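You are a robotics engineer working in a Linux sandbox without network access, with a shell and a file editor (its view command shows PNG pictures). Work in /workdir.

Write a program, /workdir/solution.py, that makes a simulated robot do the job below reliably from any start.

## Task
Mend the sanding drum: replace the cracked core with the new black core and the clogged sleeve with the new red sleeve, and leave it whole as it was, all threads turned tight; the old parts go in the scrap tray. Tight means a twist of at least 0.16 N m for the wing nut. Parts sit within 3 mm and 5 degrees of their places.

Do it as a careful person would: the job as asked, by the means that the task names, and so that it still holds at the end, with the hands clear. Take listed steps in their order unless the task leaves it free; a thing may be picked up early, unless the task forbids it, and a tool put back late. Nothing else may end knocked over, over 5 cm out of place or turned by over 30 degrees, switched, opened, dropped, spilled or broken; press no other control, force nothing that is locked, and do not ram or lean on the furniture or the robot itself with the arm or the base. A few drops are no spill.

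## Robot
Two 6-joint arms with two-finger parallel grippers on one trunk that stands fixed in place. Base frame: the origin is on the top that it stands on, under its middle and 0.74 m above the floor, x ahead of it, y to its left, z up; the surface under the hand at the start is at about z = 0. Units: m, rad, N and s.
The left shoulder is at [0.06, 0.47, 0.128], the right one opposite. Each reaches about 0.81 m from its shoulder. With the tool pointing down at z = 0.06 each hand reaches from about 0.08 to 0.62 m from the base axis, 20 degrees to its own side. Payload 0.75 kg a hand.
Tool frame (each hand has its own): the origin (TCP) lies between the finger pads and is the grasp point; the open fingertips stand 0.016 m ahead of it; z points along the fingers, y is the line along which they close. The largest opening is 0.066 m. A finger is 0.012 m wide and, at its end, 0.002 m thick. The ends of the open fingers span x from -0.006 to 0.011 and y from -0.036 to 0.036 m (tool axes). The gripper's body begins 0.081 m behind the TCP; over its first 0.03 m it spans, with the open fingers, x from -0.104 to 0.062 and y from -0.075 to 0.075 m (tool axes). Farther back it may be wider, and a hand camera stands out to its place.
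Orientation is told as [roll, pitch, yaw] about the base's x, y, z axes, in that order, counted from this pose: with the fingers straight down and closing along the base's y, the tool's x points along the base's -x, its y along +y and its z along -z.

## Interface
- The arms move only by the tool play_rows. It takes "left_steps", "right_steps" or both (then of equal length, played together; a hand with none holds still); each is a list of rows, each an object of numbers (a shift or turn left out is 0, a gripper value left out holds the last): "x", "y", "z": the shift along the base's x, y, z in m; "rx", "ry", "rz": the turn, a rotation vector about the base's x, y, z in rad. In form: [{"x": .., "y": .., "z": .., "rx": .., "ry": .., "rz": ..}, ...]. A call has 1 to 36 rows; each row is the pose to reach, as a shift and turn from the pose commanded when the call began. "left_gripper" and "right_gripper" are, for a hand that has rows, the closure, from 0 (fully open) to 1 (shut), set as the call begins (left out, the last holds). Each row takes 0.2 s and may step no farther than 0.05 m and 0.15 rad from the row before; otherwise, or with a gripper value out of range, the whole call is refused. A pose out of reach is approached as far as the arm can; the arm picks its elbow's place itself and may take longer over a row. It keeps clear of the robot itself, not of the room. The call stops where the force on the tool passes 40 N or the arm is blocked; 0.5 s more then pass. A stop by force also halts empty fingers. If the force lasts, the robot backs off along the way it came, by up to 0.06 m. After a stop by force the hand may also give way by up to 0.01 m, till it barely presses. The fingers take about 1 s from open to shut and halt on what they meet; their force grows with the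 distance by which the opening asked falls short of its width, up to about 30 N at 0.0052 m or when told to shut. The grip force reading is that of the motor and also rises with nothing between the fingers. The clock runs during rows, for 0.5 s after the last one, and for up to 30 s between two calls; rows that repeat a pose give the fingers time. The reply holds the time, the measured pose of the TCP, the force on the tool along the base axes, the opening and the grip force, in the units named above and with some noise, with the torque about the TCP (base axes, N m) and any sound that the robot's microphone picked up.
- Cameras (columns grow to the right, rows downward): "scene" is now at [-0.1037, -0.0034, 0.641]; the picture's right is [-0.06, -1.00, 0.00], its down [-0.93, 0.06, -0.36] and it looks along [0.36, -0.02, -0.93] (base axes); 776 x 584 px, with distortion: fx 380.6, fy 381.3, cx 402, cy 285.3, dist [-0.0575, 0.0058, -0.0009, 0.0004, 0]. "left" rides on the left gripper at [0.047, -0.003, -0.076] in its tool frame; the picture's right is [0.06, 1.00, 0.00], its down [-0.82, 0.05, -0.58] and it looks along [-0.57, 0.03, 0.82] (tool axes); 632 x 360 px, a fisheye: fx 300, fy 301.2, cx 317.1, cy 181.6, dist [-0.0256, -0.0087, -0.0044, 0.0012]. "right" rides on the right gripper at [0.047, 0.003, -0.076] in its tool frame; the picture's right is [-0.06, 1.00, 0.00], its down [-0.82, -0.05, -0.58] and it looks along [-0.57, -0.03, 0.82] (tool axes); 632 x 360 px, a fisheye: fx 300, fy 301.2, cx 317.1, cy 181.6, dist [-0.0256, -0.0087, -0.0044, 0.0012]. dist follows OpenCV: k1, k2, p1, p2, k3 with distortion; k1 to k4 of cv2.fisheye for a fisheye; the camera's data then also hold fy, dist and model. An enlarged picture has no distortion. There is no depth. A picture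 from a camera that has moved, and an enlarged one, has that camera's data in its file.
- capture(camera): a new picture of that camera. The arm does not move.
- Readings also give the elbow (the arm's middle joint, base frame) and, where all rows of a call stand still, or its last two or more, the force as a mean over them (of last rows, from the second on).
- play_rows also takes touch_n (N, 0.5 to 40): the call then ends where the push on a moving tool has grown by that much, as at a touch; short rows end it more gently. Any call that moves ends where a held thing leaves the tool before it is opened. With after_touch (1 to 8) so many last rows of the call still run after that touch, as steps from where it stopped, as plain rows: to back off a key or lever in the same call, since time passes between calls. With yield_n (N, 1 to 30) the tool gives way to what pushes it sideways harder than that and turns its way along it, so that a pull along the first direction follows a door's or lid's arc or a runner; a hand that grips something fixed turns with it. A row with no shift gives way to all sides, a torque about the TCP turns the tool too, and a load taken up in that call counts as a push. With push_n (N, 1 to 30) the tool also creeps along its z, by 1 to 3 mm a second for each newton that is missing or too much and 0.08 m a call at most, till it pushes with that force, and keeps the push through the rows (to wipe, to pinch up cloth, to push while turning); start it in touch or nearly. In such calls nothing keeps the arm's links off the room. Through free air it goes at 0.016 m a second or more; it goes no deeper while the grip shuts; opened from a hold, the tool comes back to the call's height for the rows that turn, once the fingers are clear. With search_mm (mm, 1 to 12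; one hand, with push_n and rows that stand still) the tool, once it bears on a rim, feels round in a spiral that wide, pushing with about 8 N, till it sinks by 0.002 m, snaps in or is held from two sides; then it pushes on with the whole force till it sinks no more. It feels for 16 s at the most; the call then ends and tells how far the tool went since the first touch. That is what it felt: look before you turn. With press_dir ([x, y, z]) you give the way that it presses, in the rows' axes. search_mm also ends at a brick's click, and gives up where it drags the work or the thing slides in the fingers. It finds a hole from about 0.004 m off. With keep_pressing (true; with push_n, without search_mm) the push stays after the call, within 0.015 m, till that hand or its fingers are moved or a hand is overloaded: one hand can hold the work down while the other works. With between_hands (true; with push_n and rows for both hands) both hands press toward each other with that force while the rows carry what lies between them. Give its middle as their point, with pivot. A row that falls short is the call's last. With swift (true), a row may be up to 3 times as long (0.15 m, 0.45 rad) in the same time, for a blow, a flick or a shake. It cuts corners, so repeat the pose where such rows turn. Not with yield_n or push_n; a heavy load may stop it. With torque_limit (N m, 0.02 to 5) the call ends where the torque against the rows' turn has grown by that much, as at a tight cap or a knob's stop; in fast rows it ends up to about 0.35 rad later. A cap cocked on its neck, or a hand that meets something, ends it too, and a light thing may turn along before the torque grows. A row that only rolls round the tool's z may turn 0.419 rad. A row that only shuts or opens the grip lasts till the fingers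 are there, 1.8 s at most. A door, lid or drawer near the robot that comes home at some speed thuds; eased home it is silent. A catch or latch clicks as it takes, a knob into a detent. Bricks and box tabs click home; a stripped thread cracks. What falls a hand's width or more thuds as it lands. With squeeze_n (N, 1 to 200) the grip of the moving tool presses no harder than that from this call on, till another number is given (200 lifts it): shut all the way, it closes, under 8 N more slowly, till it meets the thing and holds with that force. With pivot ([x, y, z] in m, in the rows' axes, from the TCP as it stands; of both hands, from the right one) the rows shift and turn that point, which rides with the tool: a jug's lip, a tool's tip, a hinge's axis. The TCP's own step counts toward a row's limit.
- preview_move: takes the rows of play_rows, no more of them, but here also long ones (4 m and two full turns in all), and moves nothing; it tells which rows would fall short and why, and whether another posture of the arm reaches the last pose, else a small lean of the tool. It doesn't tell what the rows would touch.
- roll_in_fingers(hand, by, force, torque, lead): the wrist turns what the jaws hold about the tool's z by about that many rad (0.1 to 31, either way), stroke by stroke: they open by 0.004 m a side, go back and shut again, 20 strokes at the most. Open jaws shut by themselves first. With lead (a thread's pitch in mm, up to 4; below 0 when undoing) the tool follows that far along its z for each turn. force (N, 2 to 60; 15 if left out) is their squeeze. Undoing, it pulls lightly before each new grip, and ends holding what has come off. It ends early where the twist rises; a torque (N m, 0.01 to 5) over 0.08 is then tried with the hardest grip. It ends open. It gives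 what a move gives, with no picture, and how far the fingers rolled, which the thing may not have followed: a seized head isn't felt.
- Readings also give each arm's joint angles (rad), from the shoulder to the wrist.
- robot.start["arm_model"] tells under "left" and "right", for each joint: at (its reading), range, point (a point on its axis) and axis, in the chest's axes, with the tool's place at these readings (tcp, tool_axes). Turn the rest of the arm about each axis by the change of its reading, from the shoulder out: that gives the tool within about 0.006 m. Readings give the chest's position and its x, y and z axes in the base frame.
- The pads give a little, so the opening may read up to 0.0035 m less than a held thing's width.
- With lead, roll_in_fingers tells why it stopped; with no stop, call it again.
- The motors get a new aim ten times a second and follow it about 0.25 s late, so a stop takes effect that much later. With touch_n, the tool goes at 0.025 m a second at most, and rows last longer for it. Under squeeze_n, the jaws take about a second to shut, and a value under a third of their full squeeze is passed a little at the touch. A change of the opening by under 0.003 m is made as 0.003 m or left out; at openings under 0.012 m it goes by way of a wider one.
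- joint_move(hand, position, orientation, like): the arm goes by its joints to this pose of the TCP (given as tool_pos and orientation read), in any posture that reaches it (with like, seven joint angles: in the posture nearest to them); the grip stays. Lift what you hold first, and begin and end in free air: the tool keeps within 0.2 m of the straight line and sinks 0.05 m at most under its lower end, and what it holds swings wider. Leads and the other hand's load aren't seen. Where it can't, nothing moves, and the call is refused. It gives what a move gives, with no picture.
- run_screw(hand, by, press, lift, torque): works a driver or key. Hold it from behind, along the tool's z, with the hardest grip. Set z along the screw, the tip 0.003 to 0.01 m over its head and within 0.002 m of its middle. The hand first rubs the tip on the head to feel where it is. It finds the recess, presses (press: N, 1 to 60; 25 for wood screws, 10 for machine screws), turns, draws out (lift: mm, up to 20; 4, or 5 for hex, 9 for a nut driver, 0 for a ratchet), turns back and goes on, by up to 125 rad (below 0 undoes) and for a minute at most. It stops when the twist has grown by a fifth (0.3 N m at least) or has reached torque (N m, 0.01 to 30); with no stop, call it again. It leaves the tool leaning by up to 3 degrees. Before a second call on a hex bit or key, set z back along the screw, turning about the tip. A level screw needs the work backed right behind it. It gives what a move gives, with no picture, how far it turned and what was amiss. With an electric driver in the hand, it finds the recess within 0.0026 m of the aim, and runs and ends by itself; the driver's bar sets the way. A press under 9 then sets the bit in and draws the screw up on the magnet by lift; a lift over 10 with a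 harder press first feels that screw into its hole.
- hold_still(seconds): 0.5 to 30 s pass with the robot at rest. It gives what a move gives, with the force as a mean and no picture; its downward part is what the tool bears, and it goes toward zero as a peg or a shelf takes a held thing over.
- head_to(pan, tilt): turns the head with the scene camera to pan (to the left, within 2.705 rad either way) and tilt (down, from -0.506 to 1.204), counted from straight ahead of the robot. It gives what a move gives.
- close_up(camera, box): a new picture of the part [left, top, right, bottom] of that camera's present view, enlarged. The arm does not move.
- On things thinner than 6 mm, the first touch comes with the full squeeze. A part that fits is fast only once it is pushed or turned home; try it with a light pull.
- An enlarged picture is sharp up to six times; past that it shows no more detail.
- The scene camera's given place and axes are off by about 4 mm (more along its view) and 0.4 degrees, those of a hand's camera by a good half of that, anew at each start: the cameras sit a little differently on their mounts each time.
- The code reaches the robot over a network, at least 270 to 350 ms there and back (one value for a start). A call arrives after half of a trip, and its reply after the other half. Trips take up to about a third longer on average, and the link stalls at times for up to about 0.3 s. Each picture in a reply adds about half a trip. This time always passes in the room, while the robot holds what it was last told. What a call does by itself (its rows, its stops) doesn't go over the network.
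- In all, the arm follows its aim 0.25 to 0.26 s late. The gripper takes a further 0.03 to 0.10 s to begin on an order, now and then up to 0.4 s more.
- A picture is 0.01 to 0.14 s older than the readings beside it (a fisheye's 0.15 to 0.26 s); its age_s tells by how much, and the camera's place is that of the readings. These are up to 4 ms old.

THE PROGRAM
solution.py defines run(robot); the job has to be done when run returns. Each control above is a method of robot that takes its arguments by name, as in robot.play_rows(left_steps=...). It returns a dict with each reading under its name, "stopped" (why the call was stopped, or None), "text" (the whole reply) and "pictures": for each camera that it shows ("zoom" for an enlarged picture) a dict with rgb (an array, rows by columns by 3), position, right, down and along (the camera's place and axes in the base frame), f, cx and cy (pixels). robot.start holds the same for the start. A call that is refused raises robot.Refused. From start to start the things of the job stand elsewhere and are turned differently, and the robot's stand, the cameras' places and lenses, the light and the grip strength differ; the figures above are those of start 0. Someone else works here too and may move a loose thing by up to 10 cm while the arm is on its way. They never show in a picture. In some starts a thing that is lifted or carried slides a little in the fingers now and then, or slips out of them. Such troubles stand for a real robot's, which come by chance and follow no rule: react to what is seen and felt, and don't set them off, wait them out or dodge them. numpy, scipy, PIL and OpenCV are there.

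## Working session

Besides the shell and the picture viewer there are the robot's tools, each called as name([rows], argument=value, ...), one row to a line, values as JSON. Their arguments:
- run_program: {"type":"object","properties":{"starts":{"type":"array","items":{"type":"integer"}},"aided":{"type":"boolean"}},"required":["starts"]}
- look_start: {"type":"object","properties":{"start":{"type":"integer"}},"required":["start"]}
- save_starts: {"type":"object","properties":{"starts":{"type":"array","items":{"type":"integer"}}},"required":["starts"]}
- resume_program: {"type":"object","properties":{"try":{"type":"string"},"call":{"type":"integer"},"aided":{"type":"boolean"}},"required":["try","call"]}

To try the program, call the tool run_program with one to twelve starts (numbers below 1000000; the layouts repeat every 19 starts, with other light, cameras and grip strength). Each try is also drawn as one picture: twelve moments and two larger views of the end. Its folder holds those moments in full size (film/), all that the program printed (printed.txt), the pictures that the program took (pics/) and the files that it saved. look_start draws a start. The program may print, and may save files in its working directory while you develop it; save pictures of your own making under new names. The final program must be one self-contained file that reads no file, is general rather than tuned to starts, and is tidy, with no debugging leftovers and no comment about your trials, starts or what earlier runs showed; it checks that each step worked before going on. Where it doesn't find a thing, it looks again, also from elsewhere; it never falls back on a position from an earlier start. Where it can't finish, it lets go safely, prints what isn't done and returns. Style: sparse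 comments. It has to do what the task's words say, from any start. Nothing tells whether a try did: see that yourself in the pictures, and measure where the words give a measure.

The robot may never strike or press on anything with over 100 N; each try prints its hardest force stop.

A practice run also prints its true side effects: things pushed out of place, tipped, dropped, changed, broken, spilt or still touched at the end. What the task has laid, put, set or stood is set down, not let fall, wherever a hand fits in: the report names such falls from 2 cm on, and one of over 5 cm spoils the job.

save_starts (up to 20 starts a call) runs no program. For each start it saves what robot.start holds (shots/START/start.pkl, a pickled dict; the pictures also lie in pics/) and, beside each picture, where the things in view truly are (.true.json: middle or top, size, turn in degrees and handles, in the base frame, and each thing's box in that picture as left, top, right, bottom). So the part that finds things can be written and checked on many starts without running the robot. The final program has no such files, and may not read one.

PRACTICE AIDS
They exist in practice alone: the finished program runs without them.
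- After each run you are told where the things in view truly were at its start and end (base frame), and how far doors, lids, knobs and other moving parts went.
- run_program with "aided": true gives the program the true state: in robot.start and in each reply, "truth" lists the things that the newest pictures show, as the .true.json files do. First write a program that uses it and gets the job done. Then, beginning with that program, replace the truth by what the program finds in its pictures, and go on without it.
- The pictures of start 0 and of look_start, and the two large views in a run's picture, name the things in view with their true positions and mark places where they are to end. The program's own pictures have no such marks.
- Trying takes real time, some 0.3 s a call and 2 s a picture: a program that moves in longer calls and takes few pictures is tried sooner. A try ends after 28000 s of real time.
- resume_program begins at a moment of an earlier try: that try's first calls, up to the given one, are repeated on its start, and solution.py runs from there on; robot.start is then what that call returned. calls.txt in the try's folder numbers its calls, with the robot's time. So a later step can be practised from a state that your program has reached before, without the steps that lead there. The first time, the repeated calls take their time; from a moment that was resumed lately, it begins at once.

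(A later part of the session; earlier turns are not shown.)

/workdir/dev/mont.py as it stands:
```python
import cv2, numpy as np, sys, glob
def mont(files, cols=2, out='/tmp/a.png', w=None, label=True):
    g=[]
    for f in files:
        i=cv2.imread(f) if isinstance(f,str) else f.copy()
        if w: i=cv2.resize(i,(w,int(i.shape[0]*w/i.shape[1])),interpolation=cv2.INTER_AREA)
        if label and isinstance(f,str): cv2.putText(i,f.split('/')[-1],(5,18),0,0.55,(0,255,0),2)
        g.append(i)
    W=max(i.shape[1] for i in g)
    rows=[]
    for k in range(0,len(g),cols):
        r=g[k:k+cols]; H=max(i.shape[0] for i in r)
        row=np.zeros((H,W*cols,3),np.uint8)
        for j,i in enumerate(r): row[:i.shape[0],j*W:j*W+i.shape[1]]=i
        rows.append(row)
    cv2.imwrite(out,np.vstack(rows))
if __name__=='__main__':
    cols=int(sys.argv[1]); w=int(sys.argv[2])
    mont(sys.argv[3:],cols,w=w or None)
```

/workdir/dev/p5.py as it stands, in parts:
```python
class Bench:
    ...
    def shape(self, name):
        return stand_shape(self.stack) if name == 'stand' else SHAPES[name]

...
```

View /tmp/a.png

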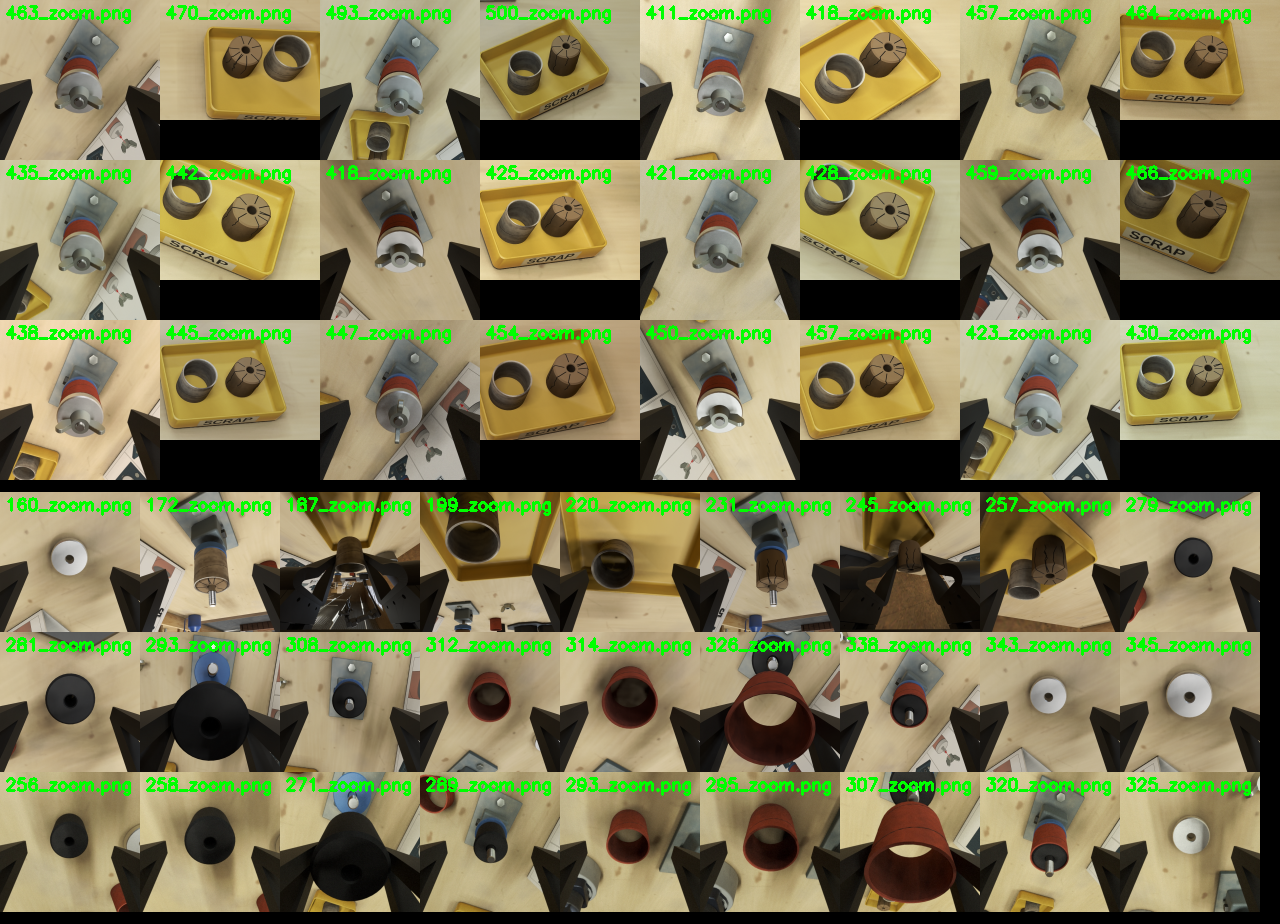

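run_program(starts=[184,185,186,187,188,189,190,191,192,193,194,195])

```text
start 184: the program ran to its end; ended at 792 s after 369 calls; force stops 0; side effects: none; picture: runs/066_start184/film.png
truly, at the start (base frame, m): guide wheel middle [0.3, -0.01, 0.068], turned -90.0 degrees; black core middle [0.327, 0.171, 0.025], turned 15.0 degrees; red sleeve middle [0.162, 0.253, 0.025], turned 60.0 degrees; clamp washer middle [0.3, -0.01, 0.13], turned -90.0 degrees; wing nut middle [0.3, -0.01, 0.149], turned -90.0 degrees; clogged sleeve middle [0.3, -0.01, 0.099], turned -90.0 degrees; scrap tray top [0.169, -0.286, 0.004], turned -51.0 degrees; scrap tray middle [0.169, -0.286, 0.018], turned -51.0 degrees; leaflet middle [0.597, -0.002, 0.133], turned -85.0 degrees
truly, at the end (base frame, m): guide wheel middle [0.3, -0.01, 0.068], turned -89.0 degrees; black core middle [0.3, -0.011, 0.099], turned 0.0 degrees; red sleeve middle [0.3, -0.011, 0.099], turned 60.0 degrees; clamp washer middle [0.3, -0.009, 0.13], turned -176.0 degrees; wing nut middle [0.3, -0.01, 0.149], turned -109.0 degrees; cracked core middle [0.195, -0.319, 0.029], turned 155.0 degrees; clogged sleeve middle [0.147, -0.26, 0.029], turned -14.0 degrees; scrap tray top [0.169, -0.286, 0.004], turned -51.0 degrees; scrap tray middle [0.169, -0.286, 0.018], turned -51.0 degrees; oil can middle [0.63, 0.52, 0.093], turned -60.0 degrees
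The sanding drum is mended.

start 185: the program ran to its end; ended at 751 s after 380 calls; force stops 0; side effects: none; picture: runs/066_start185/film.png
truly, at the start (base frame, m): guide wheel middle [0.3, 0.09, 0.068], turned -90.0 degrees; black core middle [0.15, 0.099, 0.025], turned -115.0 degrees; red sleeve middle [0.398, 0.205, 0.025], turned 17.0 degrees; clamp washer middle [0.3, 0.09, 0.13], turned -90.0 degrees; wing nut middle [0.3, 0.09, 0.149], turned -90.0 degrees; clogged sleeve middle [0.3, 0.09, 0.099], turned -90.0 degrees; scrap tray top [0.352, -0.141, 0.004], turned -103.0 degrees; leaflet middle [0.585, 0.155, 0.133], turned -94.0 degrees
truly, at the end (base frame, m): guide wheel middle [0.3, 0.09, 0.068], turned -90.0 degrees; black core middle [0.299, 0.09, 0.099], turned -97.0 degrees; red sleeve middle [0.299, 0.09, 0.099], turned -4.0 degrees; clamp washer middle [0.299, 0.09, 0.13], turned -90.0 degrees; wing nut middle [0.3, 0.09, 0.149], turned 38.0 degrees; cracked core middle [0.346, -0.179, 0.029], turned -98.0 degrees; clogged sleeve middle [0.363, -0.107, 0.029], turned -77.0 degrees; scrap tray top [0.353, -0.141, 0.004], turned -103.0 degrees
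The sanding drum is mended.

start 186: the program ran to its end; ended at 805 s after 403 calls; force stops 0; side effects: none; picture: runs/066_start186/film.png
truly, at the start (base frame, m): guide wheel middle [0.2, 0.09, 0.068], turned -90.0 degrees; black core middle [0.085, 0.151, 0.025], turned -11.0 degrees; red sleeve middle [0.102, 0.263, 0.025], turned 56.0 degrees; clamp washer middle [0.2, 0.09, 0.13], turned -90.0 degrees; wing nut middle [0.2, 0.09, 0.149], turned -90.0 degrees; clogged sleeve middle [0.2, 0.09, 0.099], turned -90.0 degrees; scrap tray top [0.141, -0.205, 0.004], turned -115.0 degrees; leaflet middle [0.461, 0.185, 0.133], turned -74.0 degrees; oil can middle [0.53, 0.62, 0.093], turned -60.0 degrees; scrap tray middle [0.141, -0.205, 0.018], turned -115.0 degrees
truly, at the end (base frame, m): guide wheel middle [0.2, 0.09, 0.068], turned -91.0 degrees; black core middle [0.199, 0.09, 0.099], turned -55.0 degrees; red sleeve middle [0.199, 0.091, 0.099], turned 55.0 degrees; clamp washer middle [0.2, 0.09, 0.13], turned -85.0 degrees; wing nut middle [0.2, 0.09, 0.149], turned 23.0 degrees; cracked core middle [0.123, -0.239, 0.029], turned -92.0 degrees; clogged sleeve middle [0.159, -0.172, 0.029], turned -97.0 degrees; scrap tray top [0.142, -0.204, 0.004], turned -115.0 degrees; oil can middle [0.53, 0.62, 0.093], turned -60.0 degrees; leaflet middle [0.461, 0.185, 0.133], turned -74.0 degrees; scrap tray middle [0.142, -0.204, 0.018], turned -115.0 degrees
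Trying again: the black core is not where it was.
The sanding drum is mended.

start 187: the program ran to its end; ended at 817 s after 407 calls; force stops 0; side effects: none; picture: runs/066_start187/film.png
truly, at the start (base frame, m): guide wheel middle [0.3, 0.09, 0.068], turned -90.0 degrees; black core middle [0.332, 0.208, 0.025], turned -118.0 degrees; red sleeve middle [0.04, 0.267, 0.025], turned 79.0 degrees; clamp washer middle [0.3, 0.09, 0.13], turned -90.0 degrees; wing nut middle [0.3, 0.09, 0.149], turned -90.0 degrees; clogged sleeve middle [0.3, 0.09, 0.099], turned -90.0 degrees; scrap tray top [0.338, -0.187, 0.004], turned -65.0 degrees; leaflet middle [0.566, 0.225, 0.133], turned -102.0 degrees; scrap tray middle [0.338, -0.187, 0.018], turned -65.0 degrees
truly, at the end (base frame, m): guide wheel middle [0.3, 0.089, 0.068], turned -90.0 degrees; black core middle [0.3, 0.09, 0.099], turned -134.0 degrees; red sleeve middle [0.3, 0.089, 0.099], turned 115.0 degrees; clamp washer middle [0.3, 0.09, 0.13], turned -89.0 degrees; wing nut middle [0.3, 0.09, 0.149], turned 30.0 degrees; cracked core middle [0.352, -0.222, 0.029], turned -45.0 degrees; clogged sleeve middle [0.322, -0.154, 0.029], turned -79.0 degrees; scrap tray top [0.339, -0.187, 0.004], turned -65.0 degrees; scrap tray middle [0.339, -0.187, 0.018], turned -65.0 degrees; leaflet middle [0.566, 0.225, 0.133], turned -102.0 degrees
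The sanding drum is mended.

start 188: the program ran to its end; ended at 798 s after 390 calls; force stops 0; side effects: none; picture: runs/066_start188/film.png
truly, at the start (base frame, m): guide wheel middle [0.3, 0.09, 0.068], turned -90.0 degrees; black core middle [0.304, 0.226, 0.025], turned 105.0 degrees; red sleeve middle [0.094, 0.195, 0.025], turned -30.0 degrees; clamp washer middle [0.3, 0.09, 0.13], turned -90.0 degrees; wing nut middle [0.3, 0.09, 0.149], turned -90.0 degrees; clogged sleeve middle [0.3, 0.09, 0.099], turned -90.0 degrees; scrap tray top [0.219, -0.255, 0.004], turned -96.0 degrees; scrap tray middle [0.219, -0.255, 0.018], turned -96.0 degrees; leaflet middle [0.575, 0.08, 0.133], turned -82.0 degrees
truly, at the end (base frame, m): guide wheel middle [0.3, 0.09, 0.068], turned -91.0 degrees; black core middle [0.3, 0.09, 0.099], turned 91.0 degrees; red sleeve middle [0.3, 0.09, 0.099], turned -2.0 degrees; clamp washer middle [0.3, 0.09, 0.13], turned -91.0 degrees; wing nut middle [0.3, 0.09, 0.149], turned 33.0 degrees; cracked core middle [0.217, -0.291, 0.029], turned -64.0 degrees; clogged sleeve middle [0.226, -0.214, 0.029], turned -71.0 degrees; scrap tray top [0.221, -0.252, 0.004], turned -96.0 degrees; scrap tray middle [0.221, -0.252, 0.018], turned -96.0 degrees
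The sanding drum is mended.

start 189: the program ran to its end; ended at 822 s after 398 calls; force stops 0; side effects: none; picture: runs/066_start189/film.png
truly, at the start (base frame, m): guide wheel middle [0.3, 0.09, 0.068], turned -90.0 degrees; black core middle [0.219, 0.196, 0.025], turned 176.0 degrees; red sleeve middle [0.308, 0.283, 0.025], turned 82.0 degrees; clamp washer middle [0.3, 0.09, 0.13], turned -90.0 degrees; wing nut middle [0.3, 0.09, 0.149], turned -90.0 degrees; clogged sleeve middle [0.3, 0.09, 0.099], turned -90.0 degrees; scrap tray top [0.272, -0.207, 0.004], turned -79.0 degrees; scrap tray middle [0.272, -0.207, 0.018], turned -79.0 degrees
truly, at the end (base frame, m): guide wheel middle [0.3, 0.09, 0.068], turned -89.0 degrees; black core middle [0.3, 0.09, 0.099], turned -154.0 degrees; red sleeve middle [0.3, 0.09, 0.099], turned 61.0 degrees; clamp washer middle [0.3, 0.09, 0.13], turned -90.0 degrees; wing nut middle [0.3, 0.09, 0.149], turned -144.0 degrees; cracked core middle [0.265, -0.169, 0.029], turned 129.0 degrees; clogged sleeve middle [0.3, -0.226, 0.029], turned -105.0 degrees; scrap tray top [0.273, -0.207, 0.004], turned -80.0 degrees; scrap tray middle [0.273, -0.207, 0.018], turned -80.0 degrees
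Trying again: the clogged sleeve is not where it was.
The sanding drum is mended.

start 190: the program ran to its end; ended at 739 s after 364 calls; force stops 0; side effects: none; picture: runs/066_start190/film.png
truly, at the start (base frame, m): guide wheel middle [0.2, -0.01, 0.068], turned -90.0 degrees; black core middle [0.18, 0.303, 0.025], turned 166.0 degrees; red sleeve middle [0.007, 0.253, 0.025], turned -158.0 degrees; clamp washer middle [0.2, -0.01, 0.13], turned -90.0 degrees; wing nut middle [0.2, -0.01, 0.149], turned -90.0 degrees; clogged sleeve middle [0.2, -0.01, 0.099], turned -90.0 degrees; scrap tray top [0.161, -0.278, 0.004], turned -99.0 degrees; leaflet middle [0.416, -0.065, 0.133], turned -84.0 degrees; scrap tray middle [0.161, -0.278, 0.018], turned -99.0 degrees
truly, at the end (base frame, m): guide wheel middle [0.2, -0.01, 0.068], turned -90.0 degrees; black core middle [0.2, -0.01, 0.099], turned 90.0 degrees; red sleeve middle [0.2, -0.01, 0.099], turned 172.0 degrees; clamp washer middle [0.2, -0.01, 0.13], turned -78.0 degrees; wing nut middle [0.2, -0.01, 0.149], turned -178.0 degrees; cracked core middle [0.155, -0.31, 0.029], turned -90.0 degrees; clogged sleeve middle [0.168, -0.238, 0.029], turned -95.0 degrees; scrap tray top [0.161, -0.278, 0.004], turned -99.0 degrees; oil can middle [0.53, 0.52, 0.093], turned -60.0 degrees; scrap tray middle [0.161, -0.278, 0.018], turned -99.0 degrees
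The sanding drum is mended.

start 191: the program ran to its end; ended at 800 s after 404 calls; force stops 0; side effects: none; picture: runs/066_start191/film.png
truly, at the start (base frame, m): guide wheel middle [0.3, 0.09, 0.068], turned -90.0 degrees; black core middle [0.197, 0.394, 0.025], turned 142.0 degrees; red sleeve middle [0.212, 0.269, 0.025], turned 114.0 degrees; clamp washer middle [0.3, 0.09, 0.13], turned -90.0 degrees; wing nut middle [0.3, 0.09, 0.149], turned -90.0 degrees; clogged sleeve middle [0.3, 0.09, 0.099], turned -90.0 degrees; scrap tray top [0.167, -0.215, 0.004], turned -93.0 degrees; scrap tray middle [0.167, -0.215, 0.018], turned -93.0 degrees
truly, at the end (base frame, m): guide wheel middle [0.3, 0.09, 0.068], turned -90.0 degrees; black core middle [0.3, 0.089, 0.099], turned 86.0 degrees; red sleeve middle [0.3, 0.089, 0.099], turned 110.0 degrees; clamp washer middle [0.3, 0.09, 0.13], turned -90.0 degrees; wing nut middle [0.3, 0.09, 0.149], turned 32.0 degrees; cracked core middle [0.166, -0.251, 0.029], turned -80.0 degrees; clogged sleeve middle [0.169, -0.178, 0.029], turned -73.0 degrees; scrap tray top [0.167, -0.214, 0.004], turned -93.0 degrees; scrap tray middle [0.167, -0.214, 0.018], turned -93.0 degrees
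The sanding drum is mended.

start 192: the program ran to its end; ended at 792 s after 386 calls; force stops 0; side effects: none; picture: runs/066_start192/film.png
truly, at the start (base frame, m): guide wheel middle [0.3, 0.09, 0.068], turned -90.0 degrees; black core middle [0.406, 0.124, 0.025], turned -120.0 degrees; red sleeve middle [0.32, 0.251, 0.025], turned -37.0 degrees; clamp washer middle [0.3, 0.09, 0.13], turned -90.0 degrees; wing nut middle [0.3, 0.09, 0.149], turned -90.0 degrees; clogged sleeve middle [0.3, 0.09, 0.099], turned -90.0 degrees; scrap tray top [0.368, -0.098, 0.004], turned -62.0 degrees; leaflet middle [0.622, 0.151, 0.133], turned -89.0 degrees; scrap tray middle [0.368, -0.098, 0.018], turned -62.0 degrees
truly, at the end (base frame, m): guide wheel middle [0.3, 0.09, 0.068], turned -90.0 degrees; black core middle [0.3, 0.09, 0.099], turned -146.0 degrees; red sleeve middle [0.299, 0.091, 0.099], turned -54.0 degrees; clamp washer middle [0.3, 0.09, 0.13], turned -90.0 degrees; wing nut middle [0.3, 0.09, 0.149], turned 35.0 degrees; cracked core middle [0.386, -0.13, 0.029], turned -41.0 degrees; clogged sleeve middle [0.351, -0.064, 0.029], turned -95.0 degrees; scrap tray top [0.368, -0.098, 0.004], turned -62.0 degrees
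The sanding drum is mended.

start 193: the program ran to its end; ended at 830 s after 414 calls; force stops 0; side effects: none; picture: runs/066_start193/film.png
truly, at the start (base frame, m): guide wheel middle [0.15, 0.09, 0.068], turned -90.0 degrees; black core middle [0.201, 0.234, 0.025], turned -144.0 degrees; red sleeve middle [0.046, 0.127, 0.025], turned 147.0 degrees; clamp washer middle [0.15, 0.09, 0.13], turned -90.0 degrees; wing nut middle [0.15, 0.09, 0.149], turned -90.0 degrees; clogged sleeve middle [0.15, 0.09, 0.099], turned -90.0 degrees; scrap tray top [0.186, -0.256, 0.004], turned -60.0 degrees; leaflet middle [0.434, 0.216, 0.133], turned -84.0 degrees; scrap tray middle [0.186, -0.256, 0.018], turned -60.0 degrees
truly, at the end (base frame, m): guide wheel middle [0.15, 0.09, 0.068], turned -92.0 degrees; black core middle [0.15, 0.089, 0.099], turned -161.0 degrees; red sleeve middle [0.151, 0.089, 0.099], turned 134.0 degrees; clamp washer middle [0.15, 0.09, 0.13], turned -90.0 degrees; wing nut middle [0.15, 0.09, 0.149], turned 13.0 degrees; cracked core middle [0.205, -0.29, 0.029], turned -66.0 degrees; clogged sleeve middle [0.17, -0.226, 0.029], turned -106.0 degrees; scrap tray top [0.186, -0.255, 0.004], turned -60.0 degrees; oil can middle [0.48, 0.62, 0.093], turned -60.0 degrees; leaflet middle [0.434, 0.216, 0.133], turned -84.0 degrees; scrap tray middle [0.186, -0.255, 0.018], turned -60.0 degrees
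Trying again: the black core has shifted in the fingers.
The sanding drum is mended.

start 194: the program ran to its end; ended at 785 s after 379 calls; force stops 0; side effects: none; picture: runs/066_start194/film.png
truly, at the start (base frame, m): guide wheel middle [0.2, 0.09, 0.068], turned -90.0 degrees; black core middle [0.005, 0.248, 0.025], turned 39.0 degrees; red sleeve middle [0.092, 0.104, 0.025], turned 59.0 degrees; clamp washer middle [0.2, 0.09, 0.13], turned -90.0 degrees; wing nut middle [0.2, 0.09, 0.149], turned -90.0 degrees; clogged sleeve middle [0.2, 0.09, 0.099], turned -90.0 degrees; scrap tray top [0.259, -0.258, 0.004], turned -93.0 degrees; leaflet middle [0.411, 0.222, 0.133], turned -82.0 degrees; scrap tray middle [0.259, -0.258, 0.018], turned -93.0 degrees
truly, at the end (base frame, m): guide wheel middle [0.2, 0.089, 0.068], turned -88.0 degrees; black core middle [0.2, 0.09, 0.099], turned 70.0 degrees; red sleeve middle [0.2, 0.089, 0.099], turned 60.0 degrees; clamp washer middle [0.2, 0.09, 0.13], turned -87.0 degrees; wing nut middle [0.2, 0.09, 0.149], turned 25.0 degrees; cracked core middle [0.259, -0.295, 0.029], turned -68.0 degrees; clogged sleeve middle [0.258, -0.226, 0.029], turned -116.0 degrees; scrap tray top [0.26, -0.256, 0.004], turned -93.0 degrees; leaflet middle [0.411, 0.222, 0.133], turned -82.0 degrees; scrap tray middle [0.26, -0.256, 0.018], turned -93.0 degrees; oil can middle [0.53, 0.62, 0.093], turned -60.0 degrees
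The sanding drum is mended.

start 195: the program ran to its end; ended at 871 s after 431 calls; force stops 0; side effects: none; picture: runs/066_start195/film.png
truly, at the start (base frame, m): guide wheel middle [0.25, 0.04, 0.068], turned -90.0 degrees; black core middle [0.203, 0.162, 0.025], turned -24.0 degrees; red sleeve middle [0.352, 0.354, 0.025], turned 63.0 degrees; clamp washer middle [0.25, 0.04, 0.13], turned -90.0 degrees; wing nut middle [0.25, 0.04, 0.149], turned -90.0 degrees; clogged sleeve middle [0.25, 0.04, 0.099], turned -90.0 degrees; scrap tray top [0.178, -0.221, 0.004], turned -114.0 degrees; scrap tray middle [0.178, -0.221, 0.018], turned -114.0 degrees
truly, at the end (base frame, m): guide wheel middle [0.25, 0.04, 0.068], turned -86.0 degrees; black core middle [0.25, 0.04, 0.099], turned -67.0 degrees; red sleeve middle [0.25, 0.04, 0.099], turned 1.0 degrees; clamp washer middle [0.251, 0.04, 0.13], turned -93.0 degrees; wing nut middle [0.25, 0.04, 0.149], turned -168.0 degrees; cracked core middle [0.162, -0.256, 0.029], turned -97.0 degrees; clogged sleeve middle [0.19, -0.193, 0.029], turned -88.0 degrees; scrap tray top [0.179, -0.22, 0.004], turned -115.0 degrees; oil can middle [0.58, 0.57, 0.093], turned -60.0 degrees; scrap tray middle [0.179, -0.22, 0.018], turned -115.0 degrees
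Trying again: the cracked core has left the fingers.
Trying again: the red sleeve is not where it was.
The sanding drum is mended.
```

```bash
cd /workdir/dev; F=""; for s in $(seq 184 195); do F="$F $(ls ../runs/066_start$s/pics/*_zoom.png | tail -3 | head -1) $(ls ../runs/066_start$s/pics/*_zoom.png | tail -1)"; done; python3 mont.py 8 160 $F; cp /tmp/a.png /tmp/ends.png
python3 mont.py 6 213 $(ls ../runs/066_start189/pics/*.png | sed -n 23,34p); python3 - <<'E'
import cv2,numpy as np
a,b=cv2.imread('/tmp/ends.png'),cv2.imread('/tmp/a.png'); w=max(a.shape[1],b.shape[1])
cv2.imwrite('/tmp/a.png',np.vstack([np.pad(i,((0,12),(0,w-i.shape[1]),(0,0))) for i in (a,b)]))
E
sed -n 1,3p ../runs/066_start189/calls.txt | cut -c1-200; sed -n 172,215p ../runs/066_start189/calls.txt | cut -c1-150
```

```text
1 1.0 s joint_move
2 2.0 s joint_move
3 4.6 s play_rows
172 357.1 s play_rows
173 360.5 s play_rows
174 360.8 s preview_move
175 361.8 s preview_move
176 362.8 s preview_move
177 363.7 s preview_move
178 364.4 s preview_move
179 364.8 s preview_move
180 369.9 s play_rows
181 370.2 s close_up
182 372.1 s play_rows
183 374.4 s play_rows
184 375.7 s play_rows
185 377.3 s play_rows
186 378.7 s play_rows
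187 380.1 s play_rows
188 381.4 s play_rows
189 382.6 s play_rows
190 383.8 s play_rows
191 385.0 s play_rows
192 386.2 s play_rows
193 388.0 s play_rows
194 391.7 s play_rows
195 392.1 s preview_move
196 398.3 s play_rows
197 398.6 s close_up
198 400.1 s play_rows
199 401.7 s play_rows
200 403.3 s play_rows
201 404.9 s play_rows
202 406.5 s play_rows
203 408.6 s play_rows
204 410.8 s play_rows
205 412.9 s play_rows
206 415.7 s play_rows
207 417.9 s play_rows
208 418.3 s close_up
209 421.0 s play_rows
210 425.1 s play_rows
211 425.4 s preview_move
212 425.8 s preview_move
213 430.1 s play_rows
214 430.4 s close_up
215 432.2 s play_rows
```

View /tmp/a.png

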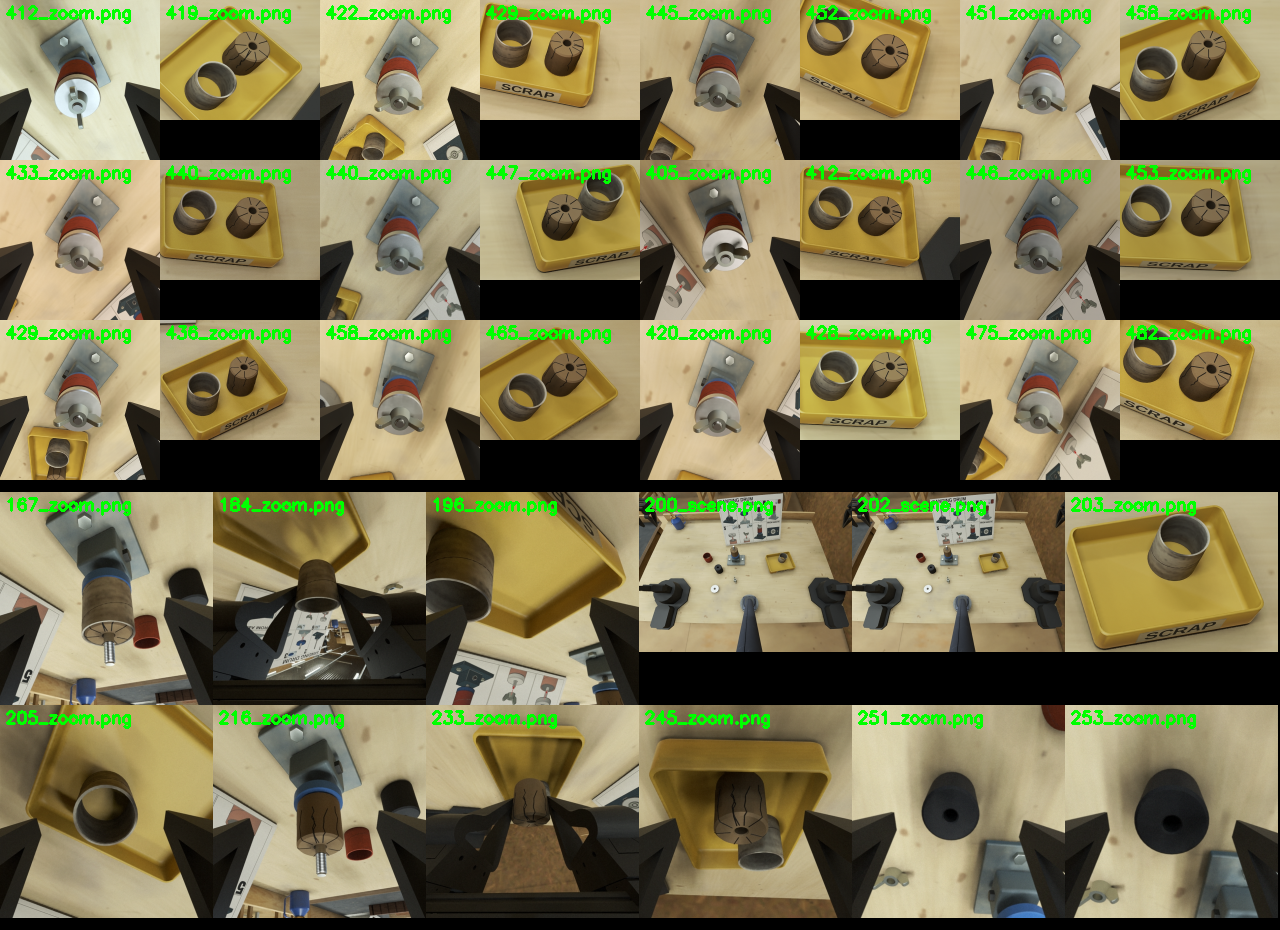

